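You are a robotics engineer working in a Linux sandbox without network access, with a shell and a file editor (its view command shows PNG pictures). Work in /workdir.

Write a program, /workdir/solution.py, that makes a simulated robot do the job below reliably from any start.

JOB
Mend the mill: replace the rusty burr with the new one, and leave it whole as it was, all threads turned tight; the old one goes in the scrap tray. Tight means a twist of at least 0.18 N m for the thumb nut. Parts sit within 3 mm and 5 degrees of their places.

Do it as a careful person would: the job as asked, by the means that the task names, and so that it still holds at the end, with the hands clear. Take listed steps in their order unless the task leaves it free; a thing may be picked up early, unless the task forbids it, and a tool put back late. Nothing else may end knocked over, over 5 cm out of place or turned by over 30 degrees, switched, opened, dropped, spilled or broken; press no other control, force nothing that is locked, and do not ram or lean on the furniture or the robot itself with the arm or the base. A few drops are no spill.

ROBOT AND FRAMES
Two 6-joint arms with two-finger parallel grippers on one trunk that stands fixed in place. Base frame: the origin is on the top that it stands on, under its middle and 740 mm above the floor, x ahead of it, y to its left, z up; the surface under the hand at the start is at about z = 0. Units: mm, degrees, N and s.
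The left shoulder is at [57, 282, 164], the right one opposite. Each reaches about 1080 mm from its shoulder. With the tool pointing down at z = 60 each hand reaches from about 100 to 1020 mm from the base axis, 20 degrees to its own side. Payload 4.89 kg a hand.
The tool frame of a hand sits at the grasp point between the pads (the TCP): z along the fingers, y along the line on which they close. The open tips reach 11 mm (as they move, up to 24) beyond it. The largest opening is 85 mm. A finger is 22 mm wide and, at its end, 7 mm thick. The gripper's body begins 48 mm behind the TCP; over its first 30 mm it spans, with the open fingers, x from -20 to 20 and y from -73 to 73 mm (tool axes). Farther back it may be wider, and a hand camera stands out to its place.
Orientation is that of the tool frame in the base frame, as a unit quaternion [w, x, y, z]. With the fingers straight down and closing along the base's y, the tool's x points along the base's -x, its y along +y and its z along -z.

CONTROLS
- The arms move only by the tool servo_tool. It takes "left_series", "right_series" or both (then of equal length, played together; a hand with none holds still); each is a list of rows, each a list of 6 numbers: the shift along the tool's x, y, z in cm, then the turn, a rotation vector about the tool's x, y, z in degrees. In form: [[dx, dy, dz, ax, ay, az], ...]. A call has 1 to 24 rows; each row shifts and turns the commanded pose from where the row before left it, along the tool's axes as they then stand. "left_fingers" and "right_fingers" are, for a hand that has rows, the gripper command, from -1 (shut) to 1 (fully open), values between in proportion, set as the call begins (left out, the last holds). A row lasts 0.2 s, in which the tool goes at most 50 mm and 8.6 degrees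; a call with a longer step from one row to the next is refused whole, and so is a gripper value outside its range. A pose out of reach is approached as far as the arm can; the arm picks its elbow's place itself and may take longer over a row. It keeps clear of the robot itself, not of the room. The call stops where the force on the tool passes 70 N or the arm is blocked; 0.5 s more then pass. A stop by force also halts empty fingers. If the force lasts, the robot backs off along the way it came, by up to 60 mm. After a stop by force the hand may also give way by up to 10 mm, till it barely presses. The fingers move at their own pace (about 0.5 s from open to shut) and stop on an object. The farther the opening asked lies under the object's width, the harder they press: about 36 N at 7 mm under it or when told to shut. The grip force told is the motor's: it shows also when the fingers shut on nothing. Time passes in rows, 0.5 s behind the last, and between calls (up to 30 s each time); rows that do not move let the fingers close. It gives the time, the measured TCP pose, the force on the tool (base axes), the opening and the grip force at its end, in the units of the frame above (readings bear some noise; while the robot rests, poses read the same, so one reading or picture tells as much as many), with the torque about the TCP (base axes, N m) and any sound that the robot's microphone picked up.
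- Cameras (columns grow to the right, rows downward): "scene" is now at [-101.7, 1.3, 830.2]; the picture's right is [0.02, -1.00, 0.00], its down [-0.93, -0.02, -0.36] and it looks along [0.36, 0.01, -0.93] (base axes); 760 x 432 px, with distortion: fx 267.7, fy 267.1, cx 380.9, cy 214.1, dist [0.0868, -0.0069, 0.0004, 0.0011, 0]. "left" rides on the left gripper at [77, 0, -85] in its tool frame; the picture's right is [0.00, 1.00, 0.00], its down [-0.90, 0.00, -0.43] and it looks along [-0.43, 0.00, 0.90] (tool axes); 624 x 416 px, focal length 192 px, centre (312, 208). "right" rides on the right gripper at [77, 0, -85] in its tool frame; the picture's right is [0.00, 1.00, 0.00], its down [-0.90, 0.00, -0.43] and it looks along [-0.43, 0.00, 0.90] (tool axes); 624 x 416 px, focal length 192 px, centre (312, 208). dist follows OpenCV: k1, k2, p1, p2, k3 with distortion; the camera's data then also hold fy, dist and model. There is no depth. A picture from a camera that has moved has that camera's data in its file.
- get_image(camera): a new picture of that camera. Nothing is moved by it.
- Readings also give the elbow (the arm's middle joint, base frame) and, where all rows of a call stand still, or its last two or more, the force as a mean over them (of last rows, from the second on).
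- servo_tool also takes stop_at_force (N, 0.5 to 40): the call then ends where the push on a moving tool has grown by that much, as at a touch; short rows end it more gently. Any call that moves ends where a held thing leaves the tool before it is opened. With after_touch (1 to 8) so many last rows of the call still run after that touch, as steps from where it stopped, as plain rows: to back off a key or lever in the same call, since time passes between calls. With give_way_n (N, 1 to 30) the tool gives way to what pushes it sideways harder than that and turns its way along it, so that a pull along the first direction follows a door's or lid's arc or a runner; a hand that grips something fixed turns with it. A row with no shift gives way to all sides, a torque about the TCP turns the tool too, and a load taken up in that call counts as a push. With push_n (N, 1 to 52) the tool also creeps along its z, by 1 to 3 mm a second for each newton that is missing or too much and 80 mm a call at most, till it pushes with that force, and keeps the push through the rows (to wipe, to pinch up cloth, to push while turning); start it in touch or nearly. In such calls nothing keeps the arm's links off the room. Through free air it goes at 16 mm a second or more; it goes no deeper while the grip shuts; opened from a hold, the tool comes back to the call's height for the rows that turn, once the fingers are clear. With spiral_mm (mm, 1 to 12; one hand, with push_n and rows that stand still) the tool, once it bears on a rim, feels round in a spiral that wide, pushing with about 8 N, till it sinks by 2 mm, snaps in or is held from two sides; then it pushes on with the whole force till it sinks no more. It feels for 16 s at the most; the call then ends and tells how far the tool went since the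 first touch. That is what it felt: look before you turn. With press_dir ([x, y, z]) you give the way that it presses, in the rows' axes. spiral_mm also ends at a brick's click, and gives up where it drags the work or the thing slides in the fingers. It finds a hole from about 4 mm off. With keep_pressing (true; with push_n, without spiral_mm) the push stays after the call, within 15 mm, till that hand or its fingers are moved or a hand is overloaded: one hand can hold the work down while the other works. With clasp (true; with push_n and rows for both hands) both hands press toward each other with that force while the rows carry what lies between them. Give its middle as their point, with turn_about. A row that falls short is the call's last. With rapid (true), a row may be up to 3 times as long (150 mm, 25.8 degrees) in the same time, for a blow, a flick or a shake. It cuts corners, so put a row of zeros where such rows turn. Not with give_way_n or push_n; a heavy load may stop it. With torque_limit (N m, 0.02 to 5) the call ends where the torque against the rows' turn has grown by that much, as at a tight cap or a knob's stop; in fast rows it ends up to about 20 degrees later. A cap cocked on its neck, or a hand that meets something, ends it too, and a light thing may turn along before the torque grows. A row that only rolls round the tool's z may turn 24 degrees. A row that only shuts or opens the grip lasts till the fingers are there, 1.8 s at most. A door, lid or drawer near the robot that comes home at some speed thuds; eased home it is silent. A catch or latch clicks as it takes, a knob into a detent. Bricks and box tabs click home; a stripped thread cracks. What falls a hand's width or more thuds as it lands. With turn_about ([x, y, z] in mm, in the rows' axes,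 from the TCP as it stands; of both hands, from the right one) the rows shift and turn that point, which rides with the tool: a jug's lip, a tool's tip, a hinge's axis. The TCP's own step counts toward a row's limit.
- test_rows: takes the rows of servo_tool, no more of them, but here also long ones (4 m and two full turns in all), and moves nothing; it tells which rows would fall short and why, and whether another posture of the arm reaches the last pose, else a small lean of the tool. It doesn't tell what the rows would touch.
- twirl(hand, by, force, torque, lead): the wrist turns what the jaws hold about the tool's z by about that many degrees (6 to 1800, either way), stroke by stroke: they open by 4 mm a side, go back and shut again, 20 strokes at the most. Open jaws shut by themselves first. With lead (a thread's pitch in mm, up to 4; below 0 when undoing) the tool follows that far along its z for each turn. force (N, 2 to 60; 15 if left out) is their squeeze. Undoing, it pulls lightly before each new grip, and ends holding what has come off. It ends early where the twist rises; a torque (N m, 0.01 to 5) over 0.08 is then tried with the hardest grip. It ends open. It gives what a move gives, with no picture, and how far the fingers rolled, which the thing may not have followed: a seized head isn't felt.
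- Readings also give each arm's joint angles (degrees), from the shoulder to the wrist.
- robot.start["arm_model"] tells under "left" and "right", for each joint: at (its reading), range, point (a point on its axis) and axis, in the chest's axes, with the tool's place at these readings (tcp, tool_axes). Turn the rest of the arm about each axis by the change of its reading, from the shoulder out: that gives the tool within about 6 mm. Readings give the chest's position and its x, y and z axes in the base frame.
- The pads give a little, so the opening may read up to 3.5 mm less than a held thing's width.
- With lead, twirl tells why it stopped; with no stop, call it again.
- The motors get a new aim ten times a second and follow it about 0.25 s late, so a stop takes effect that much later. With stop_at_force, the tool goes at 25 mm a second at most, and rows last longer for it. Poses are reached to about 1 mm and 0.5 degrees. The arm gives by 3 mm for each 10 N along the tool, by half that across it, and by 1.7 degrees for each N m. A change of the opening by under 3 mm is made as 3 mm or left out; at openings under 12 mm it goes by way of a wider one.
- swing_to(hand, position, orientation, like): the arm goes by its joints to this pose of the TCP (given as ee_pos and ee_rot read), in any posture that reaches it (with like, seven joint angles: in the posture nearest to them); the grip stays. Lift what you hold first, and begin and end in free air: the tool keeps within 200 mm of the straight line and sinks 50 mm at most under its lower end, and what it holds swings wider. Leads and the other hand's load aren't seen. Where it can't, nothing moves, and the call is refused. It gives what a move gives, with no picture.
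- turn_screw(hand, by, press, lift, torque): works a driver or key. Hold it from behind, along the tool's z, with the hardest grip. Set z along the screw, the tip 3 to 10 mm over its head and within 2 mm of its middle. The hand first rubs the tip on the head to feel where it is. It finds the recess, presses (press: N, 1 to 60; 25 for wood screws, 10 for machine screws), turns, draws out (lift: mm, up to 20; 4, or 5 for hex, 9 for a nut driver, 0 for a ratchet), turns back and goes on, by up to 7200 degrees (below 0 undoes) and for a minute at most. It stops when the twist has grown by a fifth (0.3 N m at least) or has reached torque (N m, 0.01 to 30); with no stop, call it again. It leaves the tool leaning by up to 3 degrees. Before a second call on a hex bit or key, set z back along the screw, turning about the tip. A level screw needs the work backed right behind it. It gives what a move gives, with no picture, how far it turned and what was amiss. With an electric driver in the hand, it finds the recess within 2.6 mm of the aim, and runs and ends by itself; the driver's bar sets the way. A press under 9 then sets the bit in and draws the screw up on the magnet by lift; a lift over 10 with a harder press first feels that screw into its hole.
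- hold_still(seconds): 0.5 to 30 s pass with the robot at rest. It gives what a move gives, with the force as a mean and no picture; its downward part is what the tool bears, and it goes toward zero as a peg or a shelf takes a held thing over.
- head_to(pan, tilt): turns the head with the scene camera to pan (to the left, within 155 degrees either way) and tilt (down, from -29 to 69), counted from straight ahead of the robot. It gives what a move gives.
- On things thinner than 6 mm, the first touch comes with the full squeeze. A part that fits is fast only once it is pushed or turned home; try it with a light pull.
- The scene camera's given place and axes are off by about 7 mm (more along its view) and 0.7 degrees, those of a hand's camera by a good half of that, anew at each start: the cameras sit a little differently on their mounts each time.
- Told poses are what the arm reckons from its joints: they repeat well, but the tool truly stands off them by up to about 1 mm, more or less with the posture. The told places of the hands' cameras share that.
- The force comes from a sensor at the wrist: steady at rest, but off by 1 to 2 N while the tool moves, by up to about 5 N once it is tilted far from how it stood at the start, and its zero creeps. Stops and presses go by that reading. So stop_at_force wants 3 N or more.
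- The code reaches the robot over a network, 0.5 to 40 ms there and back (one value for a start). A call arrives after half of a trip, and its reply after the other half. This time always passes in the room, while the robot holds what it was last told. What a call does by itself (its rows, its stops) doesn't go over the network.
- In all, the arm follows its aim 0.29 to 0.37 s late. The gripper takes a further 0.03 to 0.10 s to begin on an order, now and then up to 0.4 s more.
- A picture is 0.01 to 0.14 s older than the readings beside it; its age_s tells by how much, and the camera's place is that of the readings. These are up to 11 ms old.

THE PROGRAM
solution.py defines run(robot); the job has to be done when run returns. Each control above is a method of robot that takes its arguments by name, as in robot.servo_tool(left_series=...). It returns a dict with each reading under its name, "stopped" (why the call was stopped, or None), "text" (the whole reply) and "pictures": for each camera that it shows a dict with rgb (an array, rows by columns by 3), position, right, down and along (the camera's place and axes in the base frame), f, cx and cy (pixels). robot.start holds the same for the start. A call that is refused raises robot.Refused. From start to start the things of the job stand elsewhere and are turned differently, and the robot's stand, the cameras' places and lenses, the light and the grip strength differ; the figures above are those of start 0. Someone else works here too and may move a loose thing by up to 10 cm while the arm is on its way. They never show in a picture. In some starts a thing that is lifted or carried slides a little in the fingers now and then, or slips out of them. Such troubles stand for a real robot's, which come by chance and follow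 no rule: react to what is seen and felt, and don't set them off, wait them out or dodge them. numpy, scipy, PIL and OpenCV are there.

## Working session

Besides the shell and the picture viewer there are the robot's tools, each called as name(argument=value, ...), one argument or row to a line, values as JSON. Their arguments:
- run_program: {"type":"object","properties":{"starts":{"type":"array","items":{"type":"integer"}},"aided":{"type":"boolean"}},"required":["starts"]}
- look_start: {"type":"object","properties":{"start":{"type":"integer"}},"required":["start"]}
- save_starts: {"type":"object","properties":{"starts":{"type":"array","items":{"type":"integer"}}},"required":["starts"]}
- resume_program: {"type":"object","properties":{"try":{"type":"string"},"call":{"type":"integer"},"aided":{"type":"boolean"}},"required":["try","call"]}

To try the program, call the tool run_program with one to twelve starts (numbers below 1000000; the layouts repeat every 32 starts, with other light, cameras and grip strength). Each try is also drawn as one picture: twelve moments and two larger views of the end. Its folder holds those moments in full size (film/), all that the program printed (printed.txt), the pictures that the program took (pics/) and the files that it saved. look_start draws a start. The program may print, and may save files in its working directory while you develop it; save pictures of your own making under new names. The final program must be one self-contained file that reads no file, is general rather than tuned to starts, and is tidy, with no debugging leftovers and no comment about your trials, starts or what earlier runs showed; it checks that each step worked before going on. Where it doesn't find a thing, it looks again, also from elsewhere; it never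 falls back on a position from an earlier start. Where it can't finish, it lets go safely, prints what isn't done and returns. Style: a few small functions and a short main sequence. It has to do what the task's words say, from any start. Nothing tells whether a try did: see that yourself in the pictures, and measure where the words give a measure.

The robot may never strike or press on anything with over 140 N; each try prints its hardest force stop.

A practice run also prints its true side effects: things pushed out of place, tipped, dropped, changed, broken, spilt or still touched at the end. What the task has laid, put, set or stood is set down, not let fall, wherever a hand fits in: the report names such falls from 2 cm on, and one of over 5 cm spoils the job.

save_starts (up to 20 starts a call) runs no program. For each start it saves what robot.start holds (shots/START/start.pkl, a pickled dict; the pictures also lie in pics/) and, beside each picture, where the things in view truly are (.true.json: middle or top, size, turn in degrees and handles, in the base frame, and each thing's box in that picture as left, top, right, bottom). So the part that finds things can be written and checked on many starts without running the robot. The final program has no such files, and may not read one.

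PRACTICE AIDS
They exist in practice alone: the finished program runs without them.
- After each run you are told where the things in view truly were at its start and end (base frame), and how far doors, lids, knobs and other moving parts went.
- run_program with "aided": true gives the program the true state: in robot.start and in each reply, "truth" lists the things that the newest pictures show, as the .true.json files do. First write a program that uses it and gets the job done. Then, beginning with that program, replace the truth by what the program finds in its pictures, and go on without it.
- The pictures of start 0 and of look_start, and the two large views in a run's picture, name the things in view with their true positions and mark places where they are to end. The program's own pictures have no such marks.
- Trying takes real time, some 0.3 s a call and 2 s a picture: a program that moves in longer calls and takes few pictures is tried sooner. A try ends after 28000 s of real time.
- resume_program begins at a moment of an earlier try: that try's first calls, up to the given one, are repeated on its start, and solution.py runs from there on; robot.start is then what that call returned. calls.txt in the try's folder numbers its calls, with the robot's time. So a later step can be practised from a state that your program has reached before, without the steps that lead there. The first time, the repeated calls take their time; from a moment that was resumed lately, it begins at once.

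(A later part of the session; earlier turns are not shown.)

```bash
cd /workdir && cat src/1_geometry.py src/2_vision.py src/3_hand.py
```

```text
"""Mend the mill: take it apart, swap the rusty burr for the new one, and put it together again.

The right hand does the work and finds everything with its camera, by matching models of the parts.
Poses are 4 x 4 matrices in the base frame; lengths are in mm and angles in degrees.
"""
from collections import namedtuple
from itertools import chain, compress, product

import cv2
import numpy as np
from numpy.linalg import inv, norm
from scipy import ndimage
from scipy.spatial.transform import Rotation


# ---------------------------------------------------------------- geometry

def frame(position=(0, 0, 0), yaw=0.0, rotation=None):
    pose = np.eye(4)
    pose[:3, :3] = Rotation.from_euler("z", yaw, degrees=True).as_matrix() if rotation is None else rotation
    pose[:3, 3] = position
    return pose


def turn(x=0.0, y=0.0, z=0.0):
    return frame(rotation=Rotation.from_rotvec([x, y, z], degrees=True).as_matrix())


def lifted(pose, height):
    return frame((0, 0, height)) @ pose


def apply(pose, points):
    return points @ pose[:3, :3].T + pose[:3, 3]


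def unit(vectors):
    return vectors / np.maximum(norm(vectors, axis=-1, keepdims=True), 1e-9)


def heading(pose):
    """The turn of a pose about the vertical, from -120 to 240 as the wrist has it."""
    return (np.degrees(np.arctan2(-pose[0, 1], pose[1, 1])) + 120) % 360 - 120


def tilt(pose):
    return np.degrees(np.arccos(np.clip(pose[2, 2], -1, 1)))


def offset(start, end):
    """The shift and the rotation vector that lead from one pose to another."""
    rotation = Rotation.from_matrix(end[:3, :3] @ start[:3, :3].T)
    return np.r_[end[:3, 3] - start[:3, 3], rotation.as_rotvec(degrees=True)]


def close_to(poses, pose):
    """Which poses lie within about 30 mm or 25 degrees of another."""
    return norm((poses - pose)[:, :3] * [1, 1, 1, 0.02], axis=(1, 2)) < 0.6


def nudged(pose, step):
    return frame(pose[:3, 3] + step[:3], rotation=(turn(*step[3:]) @ pose)[:3, :3])


def at_height(pose, height):
    return lifted(pose, height - pose[2, 3])


def spun(pose, angle):
    return nudged(pose, (0, 0, 0, 0, 0, angle))


def downward(position, yaw):
    """The tool pointing straight down, with its camera on the side away from yaw."""
    return frame(position, yaw) @ turn(y=180)


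def between(start, goal, step, angle=8.4):
    """Evenly spaced poses from one to another, by a turn about the vertical that the wrist can make."""
    swing = heading(goal) - heading(start)
    change = offset(start, spun(goal, -swing))
    count = int(max(norm(change[:3]) / step, (abs(swing) + norm(change[3:])) / angle)) + 1
    return np.array([spun(nudged(start, change * share), swing * share) for share in np.linspace(0, 1, count + 1)])


# ---------------------------------------------------------------- shapes

def circle(radius, corners=32):
    angle = np.arange(corners) * 2 * np.pi / corners
    return radius * np.c_[np.cos(angle), np.sin(angle)]


def box(half_x, half_y):
    return np.array([[1.0, 1], [-1, 1], [-1, -1], [1, -1]]) * [half_x, half_y]


def rounded(half_x, half_y, radius):
    arcs = circle(radius, 12)[np.add.outer([0, 3, 6, 9], range(4)).ravel() % 12]
    return np.repeat(box(half_x - radius, half_y - radius), 4, axis=0) + arcs


def solid(outline, heights, colour="iron", scales=1.0, at=(0, 0)):
    """A convex body, given as rings of one outline at rising heights."""
    scales = np.broadcast_to(scales, len(heights))
    return np.array([np.c_[outline * s + at, np.full(len(outline), z)] for z, s in zip(heights, scales)]), colour


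def hole(outline, height, facing=1, at=(0, 0)):
    """The rim of a hole in a level face."""
    return np.c_[outline + at, np.full(len(outline), height)], [0, 0, 40 * facing]


# Bounds on log(red / green), log(green / blue) and log brightness, each counted from the table's.
COLOURS = {
    "table": ((-0.1, -0.1, -1.2), (0.11, 0.17, 0.6)),
    "iron": ((0, -0.05, -4), (0.5, 0.5, -0.85)),
    "steel": ((0.11, 0.02, -1.3), (0.38, 0.45, 1)),
    "brass": ((0.1, 0.68, -3), (0.75, 4, 1)),
    "wood": ((0.22, 0.3, -1.1), (0.45, 0.63, 1)),
    "rust": ((0.52, 0.28, -2), (0.92, 0.8, 1)),
    "red": ((0.55, -0.1, -3), (4, 0.8, 1)),
    "blue": ((-0.7, -1, -3), (0.06, -0.18, 1)),
}


class Shape:
    """Convex solids and hole rims, sampled along their edges."""

    def __init__(self, solids, holes=(), spacing=2.5):
        edges, self.hulls = [], []
        for rings, colour in solids:
            ahead = np.roll(rings, -1, axis=1)
            sides = unit(np.cross(ahead[:-1] - rings[:-1], rings[1:] - rings[:-1]))
            up = np.tile([0.0, 0, 1], (1, rings.shape[1], 1))
            faces = np.concatenate([-up, sides, up]) * np.r_[40, np.diff(rings[:, 0, 2]), 40][:, None, None]
            level = np.concatenate([rings, ahead, faces[:-1], faces[1:]], 2)
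            rising = np.concatenate([rings[:-1], rings[1:], 20 * sides, 20 * np.roll(sides, 1, axis=1)], 2)
            rows = np.concatenate([level, rising]).reshape(-1, 12)
            edges.append(np.c_[rows, np.tile([*rings.mean((0, 1)), list(COLOURS).index(colour)], (len(rows), 1))])
            normals = np.vstack([sides.reshape(-1, 3), [[0, 0, -1], [0, 0, 1]]])
            self.hulls.append((normals, (rings.reshape(-1, 3) @ normals.T).max(0)))
        for ring, facing in holes:
            edges.append(np.c_[ring, np.roll(ring, -1, axis=0), np.tile([*facing, 0, 0, 0, 0, 0, 0, -1], (len(ring), 1))])
        edges = np.vstack(edges)
        counts = np.maximum(1, np.round(norm(edges[:, 3:6] - edges[:, :3], axis=1) / spacing)).astype(int)
        share = np.concatenate([(np.arange(n) + 0.5) / n for n in counts])[:, None]
        start, end, self.left, self.right, core, colour = np.hsplit(np.repeat(edges, counts, axis=0), [3, 6, 9, 12, 15])
        self.points, self.tangents = start + share * (end - start), unit(end - start)
        self.inner, self.colour = 0.75 * self.points + 0.25 * core, colour[:, 0].astype(int)
        self.sharp = (unit(self.left) * unit(self.right)).sum(1) < 0.5
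        self.middle = (self.points.min(0) + self.points.max(0)) / 2
        self.radius = norm(self.points - self.middle, axis=1).max()
        self.sparse = self.points[np.unique(self.points // 10, axis=0, return_index=True)[1]]

    def distance(self, points):
        """How far points lie outside the shape, at least."""
        distance = norm(points - self.middle, axis=-1) - self.radius
        near = distance < 80
        distance[near] = np.min([(points[near] @ normals.T - offsets).max(-1) for normals, offsets in self.hulls], axis=0)
        return distance

    def lowest(self, pose):
        return (self.points @ pose[2, :3]).min() + pose[2, 3]

    def hides(self, eye, points, margin):
        """Which points cannot be seen from the eye."""
        near = norm(np.cross(unit(points - eye), self.middle - eye), axis=1) < self.radius + 2
        hidden, rays = np.zeros(len(points), bool), points[near] - eye
        for normals, offsets in self.hulls:
            rate = rays @ normals.T + 1e-9
            meet = (offsets + margin - normals @ eye) / rate
            hidden[near] |= np.where(rate < 0, meet, 0).max(1, initial=0) < np.where(rate > 0, meet, 1).min(1, initial=1)
        return hidden

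    def seen_edges(self, eye):
        """The samples on the silhouette, and on creases between faces that both show wide enough."""
        sight = (eye - self.points) / ((eye - self.points) ** 2).sum(1, keepdims=True)
        left, right = (self.left * sight).sum(1), (self.right * sight).sum(1)
        index = np.flatnonzero(((left > 0) != (right > 0)) | (self.sharp & (np.minimum(left, right) > 0.02)))
        return index[~self.hides(eye, self.points[index], -0.2)]


def burr_shape(colour):
    return Shape([solid(rounded(23, 23, 7.1), (0, 22), colour)], [hole(circle(17.4, 40), 22), hole(circle(14), 0, -1)])


def finger_reach(opening):
    """How far the finger tips lie beyond the TCP."""
    return np.sqrt(57.15 ** 2 - (opening / 2 - 4.93) ** 2) - 32.5


def gripper_shape(opening):
    tip, solids = finger_reach(opening), [solid(box(20, 73), (-120, -48))]
    for side in (1, -1):
        solids.append(solid(box(11.2, 4), (tip - 40, tip), at=(0, side * (opening / 2 + 4))))
        solids.append(solid(box(15, 24), (-60, tip - 38), at=(0, side * (opening / 2 + 23))))
    return Shape(solids, spacing=6)


HALF_FLANGE = np.array([[14.9, -28.3], [72, -12.3], [78, -7.3], [78, 7.3], [72, 12.3], [14.9, 28.3]])
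BODY = Shape([solid(rounded(95, 60, 11), (0, 9.4)), solid(box(82, 47.7), (9.4, 61.5)),
              solid(rounded(85.5, 50.6, 4), (61.5, 77.7)), solid(rounded(83.4, 49, 6.9), (77.7, 84))]
             + [solid(circle(9, 12), (84, 100), at=(x, 0)) for x in (66, -66)]
             + [solid(circle(3, 8), (100, 115), "steel", at=(x, 0)) for x in (66, -66)], spacing=4)
SHAFT = Shape([solid(circle(6.1, 16), (100, 150.7), "steel"), solid(circle(5.6, 6), (150.7, 160.3), "steel")], spacing=1.2)
HOPPER = Shape([solid(np.vstack([HALF_FLANGE, -HALF_FLANGE]), (0, 3), "red"),
                solid(circle(1, 48), (3, 23.3, 42), "red", (21.8, 30.15, 30.15))],
               [hole(circle(26.4, 48), 42)] + [hole(circle(3.5, 12), z, facing, (x, 0))
                                               for x in (66, -66) for z, facing in ((3, 1), (0, -1))])
NUT = Shape([solid(circle(8.5, 24), (0, 6.3), "brass"), solid(circle(12.1), (6.3, 20), "brass")],
            [hole(circle(3.1, 12), 20), hole(circle(3.1, 12), 0, -1)], spacing=2)
CRANK = Shape([solid(circle(12), (0, 16.3)), solid(box(42.5, 6.9), (0, 3.7), at=(42.5, 0)),
               solid(circle(1), (3.7, 16.3, 29.2, 36), "wood", (6.9, 12.1, 12.3, 6.4), (75.2, 0))])
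BLOCK = Shape([solid(rounded(49.4, 37.2, 7.2), (0, 20), "wood")], spacing=4)
TRAY = Shape([solid(rounded(59.6, 49.6, 9.3), (0, 4), "blue")]
             + [solid(box(52, 1.5), (4, 28), "blue", at=(0, y)) for y in (48.1, -48.1)]
             + [solid(box(1.5, 42), (4, 28), "blue", at=(x, 0)) for x in (58.1, -58.1)], spacing=4)
ARM_BASE, IDLE_BASE = np.array([60.0, -420.0]), np.array([60.0, 420.0])
# The head's post, the idle arm's base and shoulder, and the shelf on the wall.
FIXTURES = Shape([solid(circle(42, 12), (0, 500)), solid(circle(75, 12), (0, 235), at=IDLE_BASE),
                  solid(box(70, 100), (95, 235), at=(20, 320)), solid(box(200, 900), (550, 950), at=(625, 0))], spacing=50)


# ---------------------------------------------------------------- pictures

# Expected errors of a pose (x, y, z and turns about them) when it is fitted to pictures.
FLAT = (5, 5, 0.02, 0.005, 0.005, 5)
FREE = (5, 5, 5, 5, 5, 5)
HELD = (0.2, 0.2, 3, 1, 1, 4)
DIRECTIONS = 12


def chroma(rgb):
    logs = np.log(cv2.GaussianBlur(rgb, (0, 0), 0.6) + 8)
    return np.dstack([logs[..., 0] - logs[..., 1], logs[..., 1] - logs[..., 2], logs.max(2)])


def salience(slope, level):
    """How surely a change of colour at this brightness is an edge, from 0 to 1."""
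    return slope ** 2 / (slope ** 2 + (0.1 * (level + 60)) ** 2)


class Lens:
    """What is learnt about the hand camera: the error of its mount, and the table's colour in it."""

    def __init__(self, picture):
        colours = chroma(picture["rgb"].astype(np.float32))[20:220, 150:470].reshape(-1, 3)
        lit = (colours[:, 2] > np.median(colours[:, 2])) & (colours[:, 0] < np.percentile(colours[:, 0], 60))
        self.table, self.correction = np.median(colours[lit], axis=0), np.eye(4)


class View:
    """A picture of the hand camera, with maps of its colours and edge directions."""

    def __init__(self, picture, lens, tool, opening):
        self.lens, self.tool, self.gripper = lens, tool, gripper_shape(opening)
        self.rgb = picture["rgb"].astype(np.float32)
        self.focus, self.centre = picture["f"], np.array([picture["cx"], picture["cy"]]) - 0.5
        self.size = np.array(self.rgb.shape[1::-1])
        axes = Rotation.from_matrix(np.array([picture["right"], picture["down"], picture["along"]]).T)
        self.told = frame(picture["position"], rotation=axes.as_matrix())
        colours = chroma(self.rgb) - lens.table
        inside = [np.minimum(colours - low, high - colours) * [12, 12, 4] + 0.5 for low, high in COLOURS.values()]
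        self.colours = np.clip(np.min(inside, axis=3), 0, 1).astype(np.float16)
        self.glare = 0.7 * (self.rgb[..., :2].min(2) > 240).astype(np.float16)
        soft = cv2.GaussianBlur(self.rgb, (0, 0), 0.6)
        dx, dy = cv2.Sobel(soft, -1, 1, 0, scale=0.2), cv2.Sobel(soft, -1, 0, 1, scale=0.2)
        slope = np.hypot(norm(dx, axis=2), norm(dy, axis=2))
        double = np.arctan2(2 * (dx * dy).sum(2), (dx * dx - dy * dy).sum(2))
        strength = salience(slope, norm(soft, axis=2)) * (slope >= 0.6 * cv2.dilate(slope, np.ones((3, 3))))
        maps = [strength * (0.5 + 0.5 * np.cos(double - 2 * np.pi * k / DIRECTIONS)) ** 6 for k in range(DIRECTIONS)]
        self.edges = np.array([cv2.GaussianBlur(cv2.dilate(m, np.ones((2, 2))), (0, 0), 0.8) for m in maps], np.float16)

    def camera(self):
        return self.told @ self.lens.correction

    def project(self, points):
        local = apply(inv(self.camera()).astype(points.dtype), points)
        return local[..., :2] * (self.focus / np.maximum(local[..., 2:], 1.0)) + self.centre.astype(points.dtype)

    def sample(self, maps, layer, points):
        pixels = (self.project(points) + 0.5).astype(np.int32)
        column, row = np.clip(pixels[..., 0], 0, self.size[0] - 1), np.clip(pixels[..., 1], 0, self.size[1] - 1)
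        return maps.ravel().take((layer * self.size[1] + row) * self.size[0] + column).astype(np.float32)

    def colour(self, name, points):
        return self.sample(self.colours, list(COLOURS).index(name), points)

    def clear(self, points, others=()):
        """Which points lie in the picture, hidden neither by the gripper nor by other things."""
        pixels, eye = self.project(points), self.camera()[:3, 3]
        clear = ((pixels > 3) & (pixels < self.size - 4)).all(1)
        nearer = points + 2 * unit(eye - points)
        for shape, pose in [(self.gripper, self.tool), *others]:
            back = inv(pose)
            clear[clear] = ~shape.hides(apply(back, eye), apply(back, nearer[clear]), 0.7)
        return clear

    def ground(self, points):
        """Where the lines of sight through points meet the table."""
        eye = self.camera()[:3, 3]
        return eye + (points - eye) * eye[2] / np.maximum(eye[2] - points[:, 2:], 1)

    def outline(self, shape, pose, others=(), most=1000):
        """The edge samples that should show: their numbers, places, pixels and normals in the picture."""
        index = shape.seen_edges(apply(inv(pose), self.camera()[:3, 3]))
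        index = index[::len(index) // most + 1]
        index = index[self.clear(apply(pose, shape.points[index]), others)]
        points = apply(pose, shape.points[index])
        pixels = self.project(points)
        along = self.project(points + shape.tangents[index] @ pose[:3, :3].T) - pixels
        return index, points, pixels, unit(along)[:, ::-1] * [1, -1]

    def edge_offsets(self, pixels, normals, reach):
        """How far along each normal the nearest clear edge lies, and how clear it is."""
        steps = np.arange(-reach - 1.5, reach + 1.6, 0.5)
        profile = 0
        for shift in (-0.8, 0, 0.8):
            at = (pixels + shift * normals[:, ::-1] * [1, -1])[:, None] + steps[:, None] * normals[:, None]
            profile = profile + cv2.remap(self.rgb, at.astype(np.float32), None, cv2.INTER_CUBIC) / 3
        slope = norm(profile[:, 3:] - profile[:, :-3], axis=2)
        level = norm(profile[:, 3:] + profile[:, :-3], axis=2)[:, 1:-1] / 2
        before, peak, after = slope[:, :-2], slope[:, 1:-1], slope[:, 2:]
        place = steps[2:-3] + 0.25 + np.clip(0.25 * (after - before) / np.maximum(2 * peak - before - after, 1e-6), -1, 1)
        strength = np.where((peak >= before) & (peak > after), salience(peak, level), 0)
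        best = np.arange(len(pixels)), (strength * np.exp(-0.5 * (place / reach) ** 2)).argmax(1)
        return place[best], strength[best]

    def equations(self, shape, pose, others, reach):
        """Weighted edge offsets, and how they depend on a step of the thing and on one of the camera."""
        index, points, pixels, normals = self.outline(shape, pose, others)
        if not len(index):
            return np.zeros((0, 13))
        offsets, strength = self.edge_offsets(pixels, normals, reach)
        rates = np.stack([((self.project(points + step) - pixels) * normals).sum(1) / 0.01 for step in np.eye(3) * 0.01], 1)
        camera = self.camera()
        turning = [np.radians(np.cross(points - origin[:3, 3], rates)) for origin in (pose, camera)]
        rows = np.c_[rates, turning[0], -rates @ camera[:3, :3], -turning[1] @ camera[:3, :3], offsets]
        return rows * (np.sqrt(strength) / (1 + (offsets / (0.35 * reach)) ** 2))[:, None]


def fit(shape, pose, views, others=(), errors=FLAT, reaches=(3, 3, 2, 2, 1.5, 1.5, 1.5)):
    """Refines a pose so that the shape's edges lie on those of the pictures."""
    prior, stiffness = pose, 1 / np.square(errors)
    for reach in reaches:
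        rows = np.vstack([view.equations(shape, pose, others, reach) for view in views])
        rates = rows[:, :6]
        wanted = rates.T @ rows[:, 12] + stiffness * offset(pose, prior)
        pose = nudged(pose, np.linalg.solve(rates.T @ rates + np.diag(stiffness), wanted))
    return pose


def match(shape, pose, views, others=()):
    """How well edges and colours bear out a pose, from 0 to 1."""
    edges, colours = [np.zeros(4)], [np.zeros(1)]
    for view in views:
        index, _, pixels, normals = view.outline(shape, pose, others)
        if len(index):
            offsets, strength = view.edge_offsets(pixels, normals, 1.5)
            edges.append(strength * np.exp(-0.5 * (offsets / 0.6) ** 2))
            index = index[shape.colour[index] >= 0]
            inner = apply(pose, shape.inner[index])
            colours.append(np.maximum(view.sample(view.colours, shape.colour[index], inner), view.sample(view.glare, 0, inner)))
    return np.concatenate(edges).mean() * min(1.0, 0.3 + np.concatenate(colours).mean())


def sweep(shape, poses, views, others, reach, step, rises=0):
    """Shifts each pose over a grid, and gives the best shift of each, the likeliest first. Coarse grids go by colour alone."""
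    line = np.arange(-(reach // step), reach // step + 1) * step
    shifts = np.stack(np.meshgrid(line, line, rises), -1).reshape(-1, 1, 3).astype(np.float32)
    found = []
    for pose in poses:
        edges, colours = [np.zeros((len(shifts), 4))], [np.zeros((len(shifts), 1))]
        for view in views:
            index, points, _, normals = view.outline(shape, pose, others, 90)
            if step <= 3:
                direction = np.round(np.arctan2(normals[:, 1], normals[:, 0]) / np.pi * DIRECTIONS).astype(int) % DIRECTIONS
                edges.append(view.sample(view.edges, direction, points.astype(np.float32) + shifts))
            index = index[shape.colour[index] >= 0][::3 if step <= 3 else 1]
            inner = apply(pose, shape.inner[index]).astype(np.float32)
            colours.append(view.sample(view.colours, shape.colour[index], inner + shifts))
        scores = np.hstack(colours).mean(1)
        if step <= 3:
            scores = np.hstack(edges).mean(1) * np.minimum(1, 0.3 + scores)
        scores *= shape.lowest(pose) + shifts[:, 0, 2] > -step - 1
        found.append((scores.max(), frame(shifts[scores.argmax(), 0]) @ pose))
    return [pose for _, pose in sorted(found, key=lambda item: -item[0])]


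def best_fit(shape, poses, views, others=(), errors=FLAT):
    fitted = [fit(shape, pose, views, others, errors) for pose in poses]
    return max(((match(shape, pose, views, others), pose) for pose in fitted), key=lambda item: item[0])


def calibrate(lens, shapes, views, poses):
    """Finds the error of the camera's mount from views of one assembly, each with its apparent pose."""
    lateral = np.vstack([np.c_[np.eye(2), -view.camera()[:2, :3] @ inv(view.told)[:3, :3] @ view.tool[:3, :2]] for view in views])
    solution = np.linalg.lstsq(lateral, np.concatenate([pose[:2, 3] for pose in poses]), rcond=None)[0]
    lens.correction = frame(inv(views[0].told)[:3, :3] @ views[0].tool[:3, :2] @ solution[2:])
    yaw = heading(poses[0]) + np.median([offset(poses[0], pose)[5] for pose in poses])
    pose = frame((*solution[:2], 0), yaw)
    stiffness = 1 / np.square([*FLAT, 4, 4, 4, 0.4, 0.4, 0.4])
    for reach in (5, 5, 4, 4, 3, 3, 2, 2, 1.5, 1.5, 1.5):
        placed = [(shape, pose @ seat) for shape, seat in shapes]
        rows = np.vstack([view.equations(*placed[i], placed[:i] + placed[i + 1:], reach) for view in views for i in (0, 1)])
        rates = rows[:, :12]
        wanted = rates.T @ rows[:, 12] - stiffness * np.r_[np.zeros(6), offset(np.eye(4), lens.correction)]
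        step = np.linalg.solve(rates.T @ rates + np.diag(stiffness), wanted)
        pose, lens.correction = nudged(pose, step[:6] * [1, 1, 0, 0, 0, 1]), nudged(lens.correction, step[6:])
    return pose


# ---------------------------------------------------------------- the hand

STILL = [[0.0] * 6]
GIVE = np.array([0.012, 0.012, 0.025])  # cm for each N
UPPER_ARM, FOREARM = 425, 392


class Failure(Exception):
    """The job cannot go on."""


class Mishap(Exception):
    """A step went wrong, and is worth another attempt."""


def rows_along(poses):
    steps = [offset(np.eye(4), inv(before) @ after) for before, after in zip(poses, poses[1:])]
    return [(step / [10, 10, 10, 1, 1, 1]).tolist() for step in steps]


def crossing(start, goal, level, farthest=np.inf):
    """The stops on a level way from over one pose to over another. The tool crosses upright, and may keep near the robot."""
    upright = [downward((min(pose[0, 3], farthest), pose[1, 3], level), heading(pose)) for pose in (start, goal)]
    return [at_height(start, level), *upright, at_height(goal, level)]


def roll(angle):
    """Rows that turn the downward tool about the vertical."""
    count = int(abs(angle) / 23.9) + 1
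    return [[0, 0, 0, 0, 0, -angle / count]] * count


def rise(height):
    return [[0, 0, -height / 10, 0, 0, 0]]


class Hand:
    """One arm. It keeps track of the commanded pose (aim), from which rows are counted."""

    def __init__(self, robot, side):
        self.robot, self.side, self.reply = robot, side, robot.start
        self.aim, self.load, self.free_force = self.pose(), None, self.read("force")

    def read(self, name):
        return np.array(self.reply[f"{self.side}_{name}"], float)

    def pose(self):
        return frame(self.read("ee_pos"), rotation=Rotation.from_quat(np.roll(self.read("ee_rot"), -1)).as_matrix())

    def play(self, rows, opening=None, **options):
        """Plays rows, and tells whether they were stopped."""
        options[f"{self.side}_series"] = np.array(rows, float).tolist()
        if opening is not None:
            options[f"{self.side}_fingers"] = opening / 42.5 - 1
        start, self.reply = self.aim[:3, 3], self.robot.servo_tool(**options)
        for row in rows:
            self.aim = self.aim @ frame(10 * np.array(row[:3])) @ turn(*row[3:])
        stopped, way = self.reply["stopped"], unit(self.aim[:3, 3] - start)
        if stopped and "row's line" in stopped:
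            self.aim = frame(start + way * (way @ (self.read("ee_pos") - start)), rotation=self.aim[:3, :3])
        elif stopped or "push_n" in options or "out of reach" in self.reply["text"] or not self.is_at(self.aim):
            self.aim = self.pose()
        if self.load and self.read("width") < 14:
            part, self.load = self.load, None
            part.pose = self.pose() @ part.held
            raise Mishap(f"the {part.name} slipped out of the fingers")
        return bool(stopped)

    def is_at(self, pose):
        return np.abs(offset(self.pose(), pose)).max() < 3.5

    def move(self, goal, opening=None, step=40, **options):
        rows = rows_along(between(self.aim, goal, step)) + STILL
        return any(self.play(rows[first:first + 24], opening, **options) for first in range(0, len(rows), 24))

    def arrive(self, goal, opening=None, step=40):
        """Moves through free air, makes good what that misses by, and tells whether the hand is there."""
        for _ in range(2):
            if np.abs(offset(self.aim, goal)).max() > 0.1 and self.move(goal, opening, step):
                break
        self.free_force = self.read("force")
        return self.is_at(goal)

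    def bear(self, push):
        """Shifts the tool a little, until it pushes on what it holds with a force given in its own axes."""
        self.play(STILL * 3)
        for _ in range(4):
            missing = push + (self.read("mean force") - self.free_force) @ self.aim[:3, :3]
            if np.abs(missing).max() < 0.6:
                break
            self.play([[*(missing * GIVE), 0, 0, 0]] + STILL * 3)

    def grip(self, opening):
        self.play(STILL * 2, opening)
        return self.read("width")

    def reaches(self, goal):
        """Whether the arm can go to a pose from above, the last of the way along the fingers, and leave it straight up."""
        back, level = goal @ frame((0, 0, -55)), max(self.aim[2, 3], 220)
        stops = [self.aim, *crossing(self.aim, back, level), back, goal, lifted(goal, 20), at_height(goal, level)]
        rows = sum((rows_along(between(*leg, 45)) for leg in zip(stops, stops[1:], (300, 300, 200, 300, 70, 30, 30, 100))), [])
        return "every row" in self.robot.test_rows(**{f"{self.side}_series": rows})["text"]


def placed_balls(poses, balls):
    """Balls (centre and radius) that ride with a pose, for each of many poses."""
    centres = balls[:, :3] @ poses[:, :3, :3].transpose(0, 2, 1) + poses[:, None, :3, 3]
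    return np.dstack([centres, np.broadcast_to(balls[:, 3], centres.shape[:2])])


def finger_balls(opening):
    tip, half = finger_reach(opening), opening / 2
    balls = [(x, half + 3.5, tip - depth, 3.5) for x in (-9, 0, 9) for depth in (3.5, 12, 21)]
    linkage = np.linspace((0, half + 21, tip - 49, 14), (0, 57 + half / 8, -64 - half / 2, 16), 4)
    balls = np.vstack([balls, (0, half + 10, tip - 34, 11), (0, half + 4, tip - 58, 20), (0, 32, -80, 20), linkage])
    return np.vstack([balls, balls * [1, -1, 1, 1]])


def hand_balls(tools, opening, load=None):
    """The right hand with its camera, wrist, forearm and load as balls, for each of many tool poses."""
    body = [(0, 0, -z, radius) for z, radius in ((72, 22), (112, 42), (135, 45), (165, 46), (200, 48))]
    body += [(45, 0, -115, 22), (77, 0, -95, 28)]
    if load:
        body += [(*point, -0.6) for point in apply(load.held, load.shape.sparse)]
    wrist = tools[:, :3, 3] - 242 * tools[:, :3, 2]
    outward = wrist[:, :2] - ARM_BASE
    plane = np.arctan2(outward[:, 1], outward[:, 0]) - np.arcsin(134 / np.maximum(norm(outward, axis=1), 135))
    across = np.c_[-np.sin(plane), np.cos(plane), 0 * plane]
    housing = wrist + 100 * unit(np.cross(across, tools[:, :3, 2]))
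    end = housing - 127 * across
    inward = np.r_[ARM_BASE, 163] - end
    span = norm(inward, axis=1, keepdims=True)
    bend = np.arccos(np.clip((span ** 2 + FOREARM ** 2 - UPPER_ARM ** 2) / (2 * span * FOREARM), -1, 1))
    forearm = unit(inward) * np.cos(bend) + unit(np.cross(across, inward)) * np.sin(bend)
    joints = np.stack([wrist, housing, housing - 64 * across] + [end + length * forearm for length in range(0, 301, 60)], 1)
    joints = np.dstack([joints, np.broadcast_to([52] * 4 + [46] * 5, joints.shape[:2])])
    return np.hstack([placed_balls(tools, np.vstack([finger_balls(opening), body])), joints])
```

```bash
cd /workdir && cat src/4_things.py src/5_bench.py
```

```text
# ---------------------------------------------------------------- things and space

class Thing:
    """Something on the table. Its colour gathers round its waist, and it looks the same after a turn by period."""

    def __init__(self, name, shape, colour, waist, size, period):
        self.name, self.shape, self.colour, self.period = name, shape, colour, period
        self.waist, self.size = np.array(waist, float), size
        self.pose, self.mounted = None, False


class Part(Thing):
    """A loose part of the mill.

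    seat: its pose on the mill; entry: how far above that it begins to engage; force: the push that seats it.
    grip: the tool's pose in its frame, the opening to approach with, and its width in the fingers.
    yaws: the turns of the hand against it with which it can be fitted; flips: those with which it can be tipped over.
    """

    def __init__(self, looks, seat, entry, force, grip, yaws, flips):
        super().__init__(*looks)
        self.seat, self.entry, self.force, self.yaws, self.flips = seat, entry, force, yaws, flips
        self.grip, self.opening, self.width = grip
        self.held, self.parked = None, False


def new_burr(name, colour):
    """A burr is gripped at a slant, so that the gripper's body passes the shaft and the fingers reach deep."""
    looks, grip = (name, burr_shape(colour), colour, (0, 0, 11), 40, 90), downward((10.9, 0, 32.4), 180) @ turn(y=-20)
    return Part(looks, frame((0, 0, 78)), 12, 6, (grip, 64, 46.1), range(0, 360, 90), range(0, 360, 90))


def new_nut(x):
    looks, grip = ("thumb nut", NUT, "brass", (0, 0, 13), 22, 0), downward((0, 0, 29), 180)
    return Part(looks, frame((x, 0, 104)), 9, 5, (grip, 42, 25.6), range(0, 360, 30), range(0, 360, 15))


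def new_hopper():
    looks, grip = ("hopper", HOPPER, "red", (0, 0, 32), 50, 180), downward((0, 0, 38.3), 180)
    return Part(looks, frame((0, 0, 100)), 22, 6, (grip, 78, 60.1), (0, 180, 25, -25, 155, 205), (90, 270))


def new_crank():
    looks, grip = ("crank", CRANK, "wood", (75.2, 0, 23), 24, 360), downward((0, 0, 25.6), 180)
    return Part(looks, frame((0, 0, 147.4)), 19, 12, (grip, 42, 23.2), (0, 25, -25, 50, -50), (90, 270))


CELL, TALLEST = 8, 275
GRID = np.mgrid[0:560:CELL, -440:520:CELL, CELL / 2:290:CELL].transpose(1, 2, 3, 0)


class Space:
    """How far it is to the things that have no model.

    All counts as filled until a picture shows it empty, but tall things, like standing cards, lean away from the robot.
    """

    def __init__(self):
        self.empty, self.field = np.zeros(GRID.shape[:3], bool), None

    def carve(self, views, known):
        for shape, pose in known:
            self.empty[~self.empty] = shape.distance(apply(inv(pose), GRID[~self.empty])) < CELL
        for view in views:
            points = GRID[~self.empty]
            explained = (view.colour("table", points) > 0.5) | ~view.clear(view.ground(points), known)
            self.empty[~self.empty] = explained & view.clear(points, known) & (points[:, 2] < view.camera()[2, 3])
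        filled = np.logical_and.accumulate(~self.empty, axis=2)
        footprint = ndimage.binary_opening(filled[..., 0], np.ones((2, 2)))
        depth = CELL * ndimage.maximum_filter1d(footprint.cumsum(0), 9, axis=1)
        filled &= GRID[..., 2] < (footprint * (15 + 2.9 * depth))[..., None]
        outside, inside = ndimage.distance_transform_edt(~filled), ndimage.distance_transform_edt(filled)
        self.field = CELL * np.where(filled, 0.5 - inside, outside - 0.5)

    def distance(self, points):
        cells = np.moveaxis((points - GRID[0, 0, 0]) / CELL, -1, 0)
        return np.maximum(ndimage.map_coordinates(self.field, cells, order=1, mode="nearest"), points[..., 2] - TALLEST)


def colour_peaks(thing, views, others, weight, space=None):
    """The places of the grid at which the pictures agree best on the thing's colour, the likeliest first.

    Given the space, a colour counts for less where something else lies behind that may have it.
    """
    points, total, count = GRID[weight > 0], 0, 0.5
    for view in views:
        seen, ground = view.clear(points, others), view.ground(points)
        trust = np.where(view.clear(ground, others) & (space.distance(ground) > 0), 1, 0.35) if space else 1
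        total, count = total + seen * trust * view.colour(thing.colour, points), count + seen
    share = np.zeros(weight.shape)
    share[weight > 0] = (total / count) ** 2
    share = weight * ndimage.gaussian_filter(share, thing.size / CELL / 3, mode="constant")
    peaks = (share == ndimage.maximum_filter(share, 2 * thing.size // CELL + 1)) & (share > 0.02 * share.max())
    return list(GRID[peaks][np.argsort(-share[peaks])])


def fit_standing(thing, place, views, others):
    """The best pose of a thing that stands upright with its foot near a place."""
    poses = [frame(place, yaw) for yaw in range(0, thing.period, 6)]
    return best_fit(thing.shape, sweep(thing.shape, poses, views, others, 36, 3)[:4], views, others)


def fit_near(thing, expected, views, others, reach):
    """The best pose of a thing that may have been shifted and turned a little on its support."""
    step = 1 + reach // 16
    turned = [spun(expected, angle) for angle in (range(-9 * step, 10 * step, 3) if thing.period else [0])]
    return best_fit(thing.shape, [expected] + sweep(thing.shape, turned, views, others, reach, step)[:2], views, others)


def on_table(part, pose):
    return lifted(pose, -part.shape.lowest(pose))


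def overflow(part, pose, views):
    """How much of a part's colour shows just outside its outline."""
    beyond, shares = 1.5 * part.shape.points - 0.5 * part.shape.inner, []
    for view in views:
        eye = apply(inv(pose), view.camera()[:3, 3])
        shares.append(view.colour(part.colour, apply(pose, beyond[~part.shape.hides(eye, 2 * beyond - eye, 1)])))
    return np.concatenate(shares).mean()


def unburied(part, pose, others):
    """From 1 down to 0, as more of a part would lie inside the table or other things."""
    points = apply(pose, part.shape.points[::3])
    inside = [shape.distance(apply(inv(place), points)) < -7 for shape, place in others]
    return (1 - np.any(inside + [points[:, 2] < -3.5], axis=0).mean()) ** 3


def fit_lying(part, place, views, others, pitch):
    """The best pose of a part that lies any way up near a place, with its x axis sloping by about the pitch."""
    shape, starts = part.shape, []
    for side, slope in product(range(0, 360 if part.period == 360 else 181, 30), {pitch, -pitch}):
        yaws = range(0, 360 if side % 180 or pitch else max(part.period, 1), 10 if part.period else 15)
        poses = [frame(place, yaw) @ turn(y=slope) @ turn(x=side) @ frame(-part.waist) for yaw in yaws]
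        rough = sweep(shape, poses, views, others, 1.1 * part.size, part.size / 12 + 2, range(-28, 37, 4))[:6 if pitch else None]
        if not pitch:
            rough += sweep(shape, [on_table(part, pose) for pose in poses], views, others, 1.1 * part.size, 2)[:6]
        starts += sweep(shape, rough, views, others, 6, 1.5, (-6, -4, -2, 0, 2, 4))[:2 if pitch else 3]

    def merit(pose):
        return match(shape, pose, views, others) * (1 - overflow(part, pose, views)) * unburied(part, pose, others)

    starts += [fit(shape, start, views, others, FREE, np.geomspace(shape.radius / 2, 3, 11)) for start in starts]
    steps = np.vstack([np.zeros(6), np.eye(6), -np.eye(6)]) * [2, 2, 3, 6, 6, 4]
    for scale in (2, 1, 1, 0):
        pose = max((fit(shape, start, views, others, FREE) for start in starts), key=merit)
        starts = [nudged(pose @ frame(part.waist), scale * step) @ frame(-part.waist) for step in steps]
    level = [frame(apply(pose, shape.middle), heading(pose)) @ turn(y=flip) @ frame(-shape.middle) for flip in (0, 180)]
    starts = level if abs(tilt(pose) - 90) > 82 else [pose]
    score, pose = best_fit(shape, [on_table(part, start) if shape.lowest(start) < 3 else start for start in starts], views, others)
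    return score * unburied(part, pose, others), pose


# ---------------------------------------------------------------- seeing and moving about

SURE = 0.3
STATIONS = [downward((240, 60, 340), 0), downward((330, -170, 300), 0), downward((220, 200, 300), 180),
            downward((240, -100, 340), 120), downward((200, 160, 340), 60)]


class Bench:
    """The right hand, and all that is known of the things on the table."""

    def __init__(self, robot):
        self.robot, self.hand = robot, Hand(robot, "right")
        self.lens, self.space, self.missed = None, Space(), []
        self.tray_place = None  # where the tray stood before any part fell
        self.hopper_place = None  # where the hopper will be set down
        self.mill = Thing("mill", BODY, "iron", (0, 0, 60), 90, 180)
        self.shaft = Thing("shaft", SHAFT, "steel", (0, 0, 156), 10, 60)
        self.tray = Thing("scrap tray", TRAY, "blue", (0, 0, 12), 80, 180)
        self.block = Thing("block", BLOCK, "wood", (0, 0, 20), 60, 180)
        self.crank, self.hopper, self.nuts = new_crank(), new_hopper(), [new_nut(66), new_nut(-66)]
        self.rusty, self.new = new_burr("rusty burr", "rust"), new_burr("new burr", "steel")
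        self.things = [self.mill, self.shaft, self.tray, self.block, self.crank, self.hopper, *self.nuts, self.rusty, self.new]

    def others(self, *skipped):
        known = [thing for thing in self.things if thing.pose is not None and thing not in skipped]
        return [(FIXTURES, np.eye(4))] + [(thing.shape, thing.pose) for thing in known]

    def look(self):
        picture = self.robot.get_image(camera="right")["pictures"]["right"]
        self.lens, self.hand.aim = self.lens or Lens(picture), self.hand.pose()
        if self.hand.load:
            self.hand.load.pose = self.hand.pose() @ self.hand.load.held
        return View(picture, self.lens, self.hand.pose(), float(self.hand.read("width")))

    def crowding(self, balls, margin, skipped, wariness):
        """For each set of balls, a cost for coming nearer than the margin to things, and a steeper one for meeting them.

        The wariness weighs the closest pass by space that was not seen empty, where a light card would give way unfelt.
        """
        centres, radii = balls[..., :3], balls[..., 3]
        gaps = np.min([shape.distance(apply(inv(pose), centres)) for shape, pose in self.others(skipped)], axis=0)
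        sure, unsure = radii - gaps, radii - self.space.distance(centres)
        terms = (1, sure + margin), (10, sure - 0.5), (0.3, unsure + margin), (radii / 20, unsure - 6), (20, radii - centres[..., 2])
        cost = sum(weight * np.maximum(depth, 0) for weight, depth in terms).sum(-1)
        return cost + wariness * np.maximum(unsure.max(-1) + 22, 0) ** 2

    def clear_level(self, stops, lowest, opening=None):
        """The best height for the hand and its load to pass through these stops, and what it costs."""
        tools, options = np.vstack([between(*leg, 12) for leg in zip(stops, stops[1:])]), []
        opening = max(self.hand.read("width"), opening or 0)
        for level in lowest + np.arange(0, max(300 - lowest, 1), 10):
            balls = hand_balls(np.array([at_height(tool, level) for tool in tools]), opening, self.hand.load)
            low = np.maximum(14 + balls[..., 3] - balls[..., 2], 0).sum()
            cost = self.crowding(balls, 14, self.hand.load, 0.2).sum() + low
            options.append((cost + 0.2 * level, level))
            if cost < 1:
                break
        return min(options)

    def travel(self, goal, opening=None):
        """Goes up, across and down to a pose, and tells whether the hand got there."""
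        hand = self.hand
        for lowest in (0, 240):
            start, lowest = hand.aim, max(lowest, hand.aim[2, 3], goal[2, 3])
            ways = {farthest: self.clear_level(crossing(start, goal, 0, farthest), lowest, opening) for farthest in (np.inf, 250)}
            farthest = min(ways, key=lambda farthest: ways[farthest][0] + 15 * (farthest < np.inf))
            stops = crossing(start, goal, ways[farthest][1], farthest)
            if all(hand.is_at(stop) or hand.arrive(stop, opening if i > 1 else None) for i, stop in enumerate(stops)):
                return hand.arrive(goal, opening, 25)
        return False

    def look_around(self, place, height):
        """Takes pictures of a place from three sides, and follows the things near it that were pushed aside."""
        centre, views = np.clip(place[:2], (125, -330), (410, 420)), []
        for base, room in ((ARM_BASE, 300), (IDLE_BASE, 180)):
            centre = base + unit(centre - base) * max(norm(centre - base), room)
        for yaw in (-50, 65, 180) if heading(self.hand.aim) < 65 else (180, 65, -50):
            stations = [downward((x, centre[1], 0), yaw) for x in np.arange(centre[0], min(centre[0] - 1, 240), -25)]
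            levels = np.array([self.clear_level([station, station], height) for station in stations])
            best = np.argmin(levels[:, 0] + 6 * np.arange(len(stations)))
            self.travel(at_height(stations[best], levels[best, 1]))
            views.append(self.look())
        for thing in self.things:
            standing = thing.pose is not None and not thing.mounted and thing is not self.hand.load
            near = standing and norm(thing.pose[:2, 3] - centre) < 100 + thing.shape.radius
            if near and not self.track(thing, views, 36) and thing is self.tray:
                self.search(thing, views)
        return views

    def note(self, thing, pose):
        """Takes a new pose of a thing. What is mounted on the mill goes with it."""
        if thing is self.mill:
            for rider in self.things:
                if rider.mounted:
                    rider.pose = pose @ inv(thing.pose) @ rider.pose
        thing.pose = pose

    def track(self, thing, views, reach=10):
        """Measures a thing near where it is expected, and tells whether it is there."""
        score, pose = fit_near(thing, thing.pose, views, self.others(thing), reach)
        if score > SURE:
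            self.note(thing, pose)
        return score > SURE

    def find_stack(self, stack, views):
        """Finds things that stand squarely on each other at known heights, by the colour of the first."""
        (first, height), others = stack[0], self.others()
        layer = GRID[..., 2] // CELL == (height + first.waist[2]) // CELL
        for extra in [None, *STATIONS[2:]]:
            if extra is not None:
                self.hand.move(at_height(self.hand.aim, 340))
                self.hand.move(extra)
                views = [*views[:2], self.look()]
            best = 0, []
            for place in colour_peaks(first, views, others, layer)[:4]:
                pose = fit_standing(first, (*place[:2], height), views, others)[1]
                placed = [(thing.shape, at_height(pose, z)) for thing, z in stack]
                fits = [best_fit(shape, [start], views, others + placed[:i] + placed[i + 1:])
                        for i, (shape, start) in enumerate(placed)]
                best = max(best, (np.mean([score for score, _ in fits]), fits), key=lambda item: item[0])
            if best[0] > 0.24:
                for (thing, _), (_, pose) in zip(stack, best[1]):
                    thing.pose = pose
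                return
        raise Failure(f"the {stack[-1][0].name} was not found")

    def search(self, thing, views):
        """Searches pictures for the mill or the tray, all round the place where it stood, and tells whether it was found."""
        others = self.others(thing, *(rider for rider in self.things if rider.mounted))
        places = thing.pose[:3, 3] + np.mgrid[-72:73:72, -72:73:72, 0:1].reshape(3, -1).T
        rough = max((fit_standing(thing, place, views, others) for place in places), key=lambda item: item[0])[1]
        score, pose = fit_near(thing, rough, views, others, 15)
        if score > 0.26:
            self.note(thing, nearest_alike(pose, thing.pose, thing.period))
        return score > 0.26

    def find_moved(self, thing):
        if not any(self.search(thing, self.look_around(thing.pose[:3, 3], height)) for height in (220, 300)):
            raise Failure(f"the {thing.name} was not found")

    def likelihood(self, part, place):
        """For each cell of the grid, how likely a part that was lost at a place has come to rest there."""
        gap = np.min([GRID[..., 2]] + [shape.distance(apply(inv(pose), GRID)) for shape, pose in self.others(part)[1:]], axis=0)
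        possible = (gap > 2) & (gap < 50) & (self.space.distance(GRID) > -16)
        return possible * (0.1 + 1 / (1 + (norm(GRID[..., :2] - place[:2], axis=-1) / 70) ** 2))

    def sightings(self, part, last):
        """Goes to the likely places of a lost part one by one, and gives the best fit at each."""
        tried = []
        for station in [last, *STATIONS[:3]]:
            views = self.look_around(station[:3, 3], 220)
            others, weight = self.others(), self.likelihood(part, apply(last, part.waist))
            places = colour_peaks(part, views, others, weight, self.space)[:3]
            if best_fit(part.shape, [last], views, others, FREE)[0] > SURE:
                places.insert(0, apply(last, part.waist))
            for place in places:
                if all(norm(place - other) > 12 for other in tried):
                    tried.append(place)
                    close, others = self.look_around(place, place[2] + 80), self.others()
                    near = colour_peaks(part, close, others, weight * (norm(GRID - place, axis=-1) < 30), self.space)
                    for pitch in (0, 25, 50, 75) if part.period > 90 else (0,):
                        score, pose = fit_lying(part, [*near, place][0], close, others, pitch)
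                        yield score, pose
                        if score < 0.14 and pitch == 0:
                            break

    def find_loose(self, part):
        """Looks for a part that fell or was moved, first round the place where it was last known."""
        last, best, found = part.pose, SURE, None
        part.pose, part.mounted, part.parked = None, False, False
        self.tray_place = self.tray.pose if self.tray_place is None else self.tray_place
        self.travel(at_height(self.hand.aim, max(self.hand.aim[2, 3], 200)))
        self.hand.grip(85)
        for score, pose in self.sightings(part, last):
            if score > best and (score > 0.5 or self.space.distance(apply(pose, part.waist[None])) > -14):
                best, found = score, pose
            if best > 0.38:
                break
        if found is None:
            raise Failure(f"the {part.name} was not found")
        part.pose = nearest_alike(found, last, part.period)


def nearest_alike(pose, wanted, period):
    """Of the poses in which a thing looks the same, the one that is turned least from the wanted."""
    alike = [pose @ turn(z=angle) for angle in range(0, 360, period or 5)]
    return max(alike, key=lambda other: (other[:3, :3] * wanted[:3, :3]).sum())
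```

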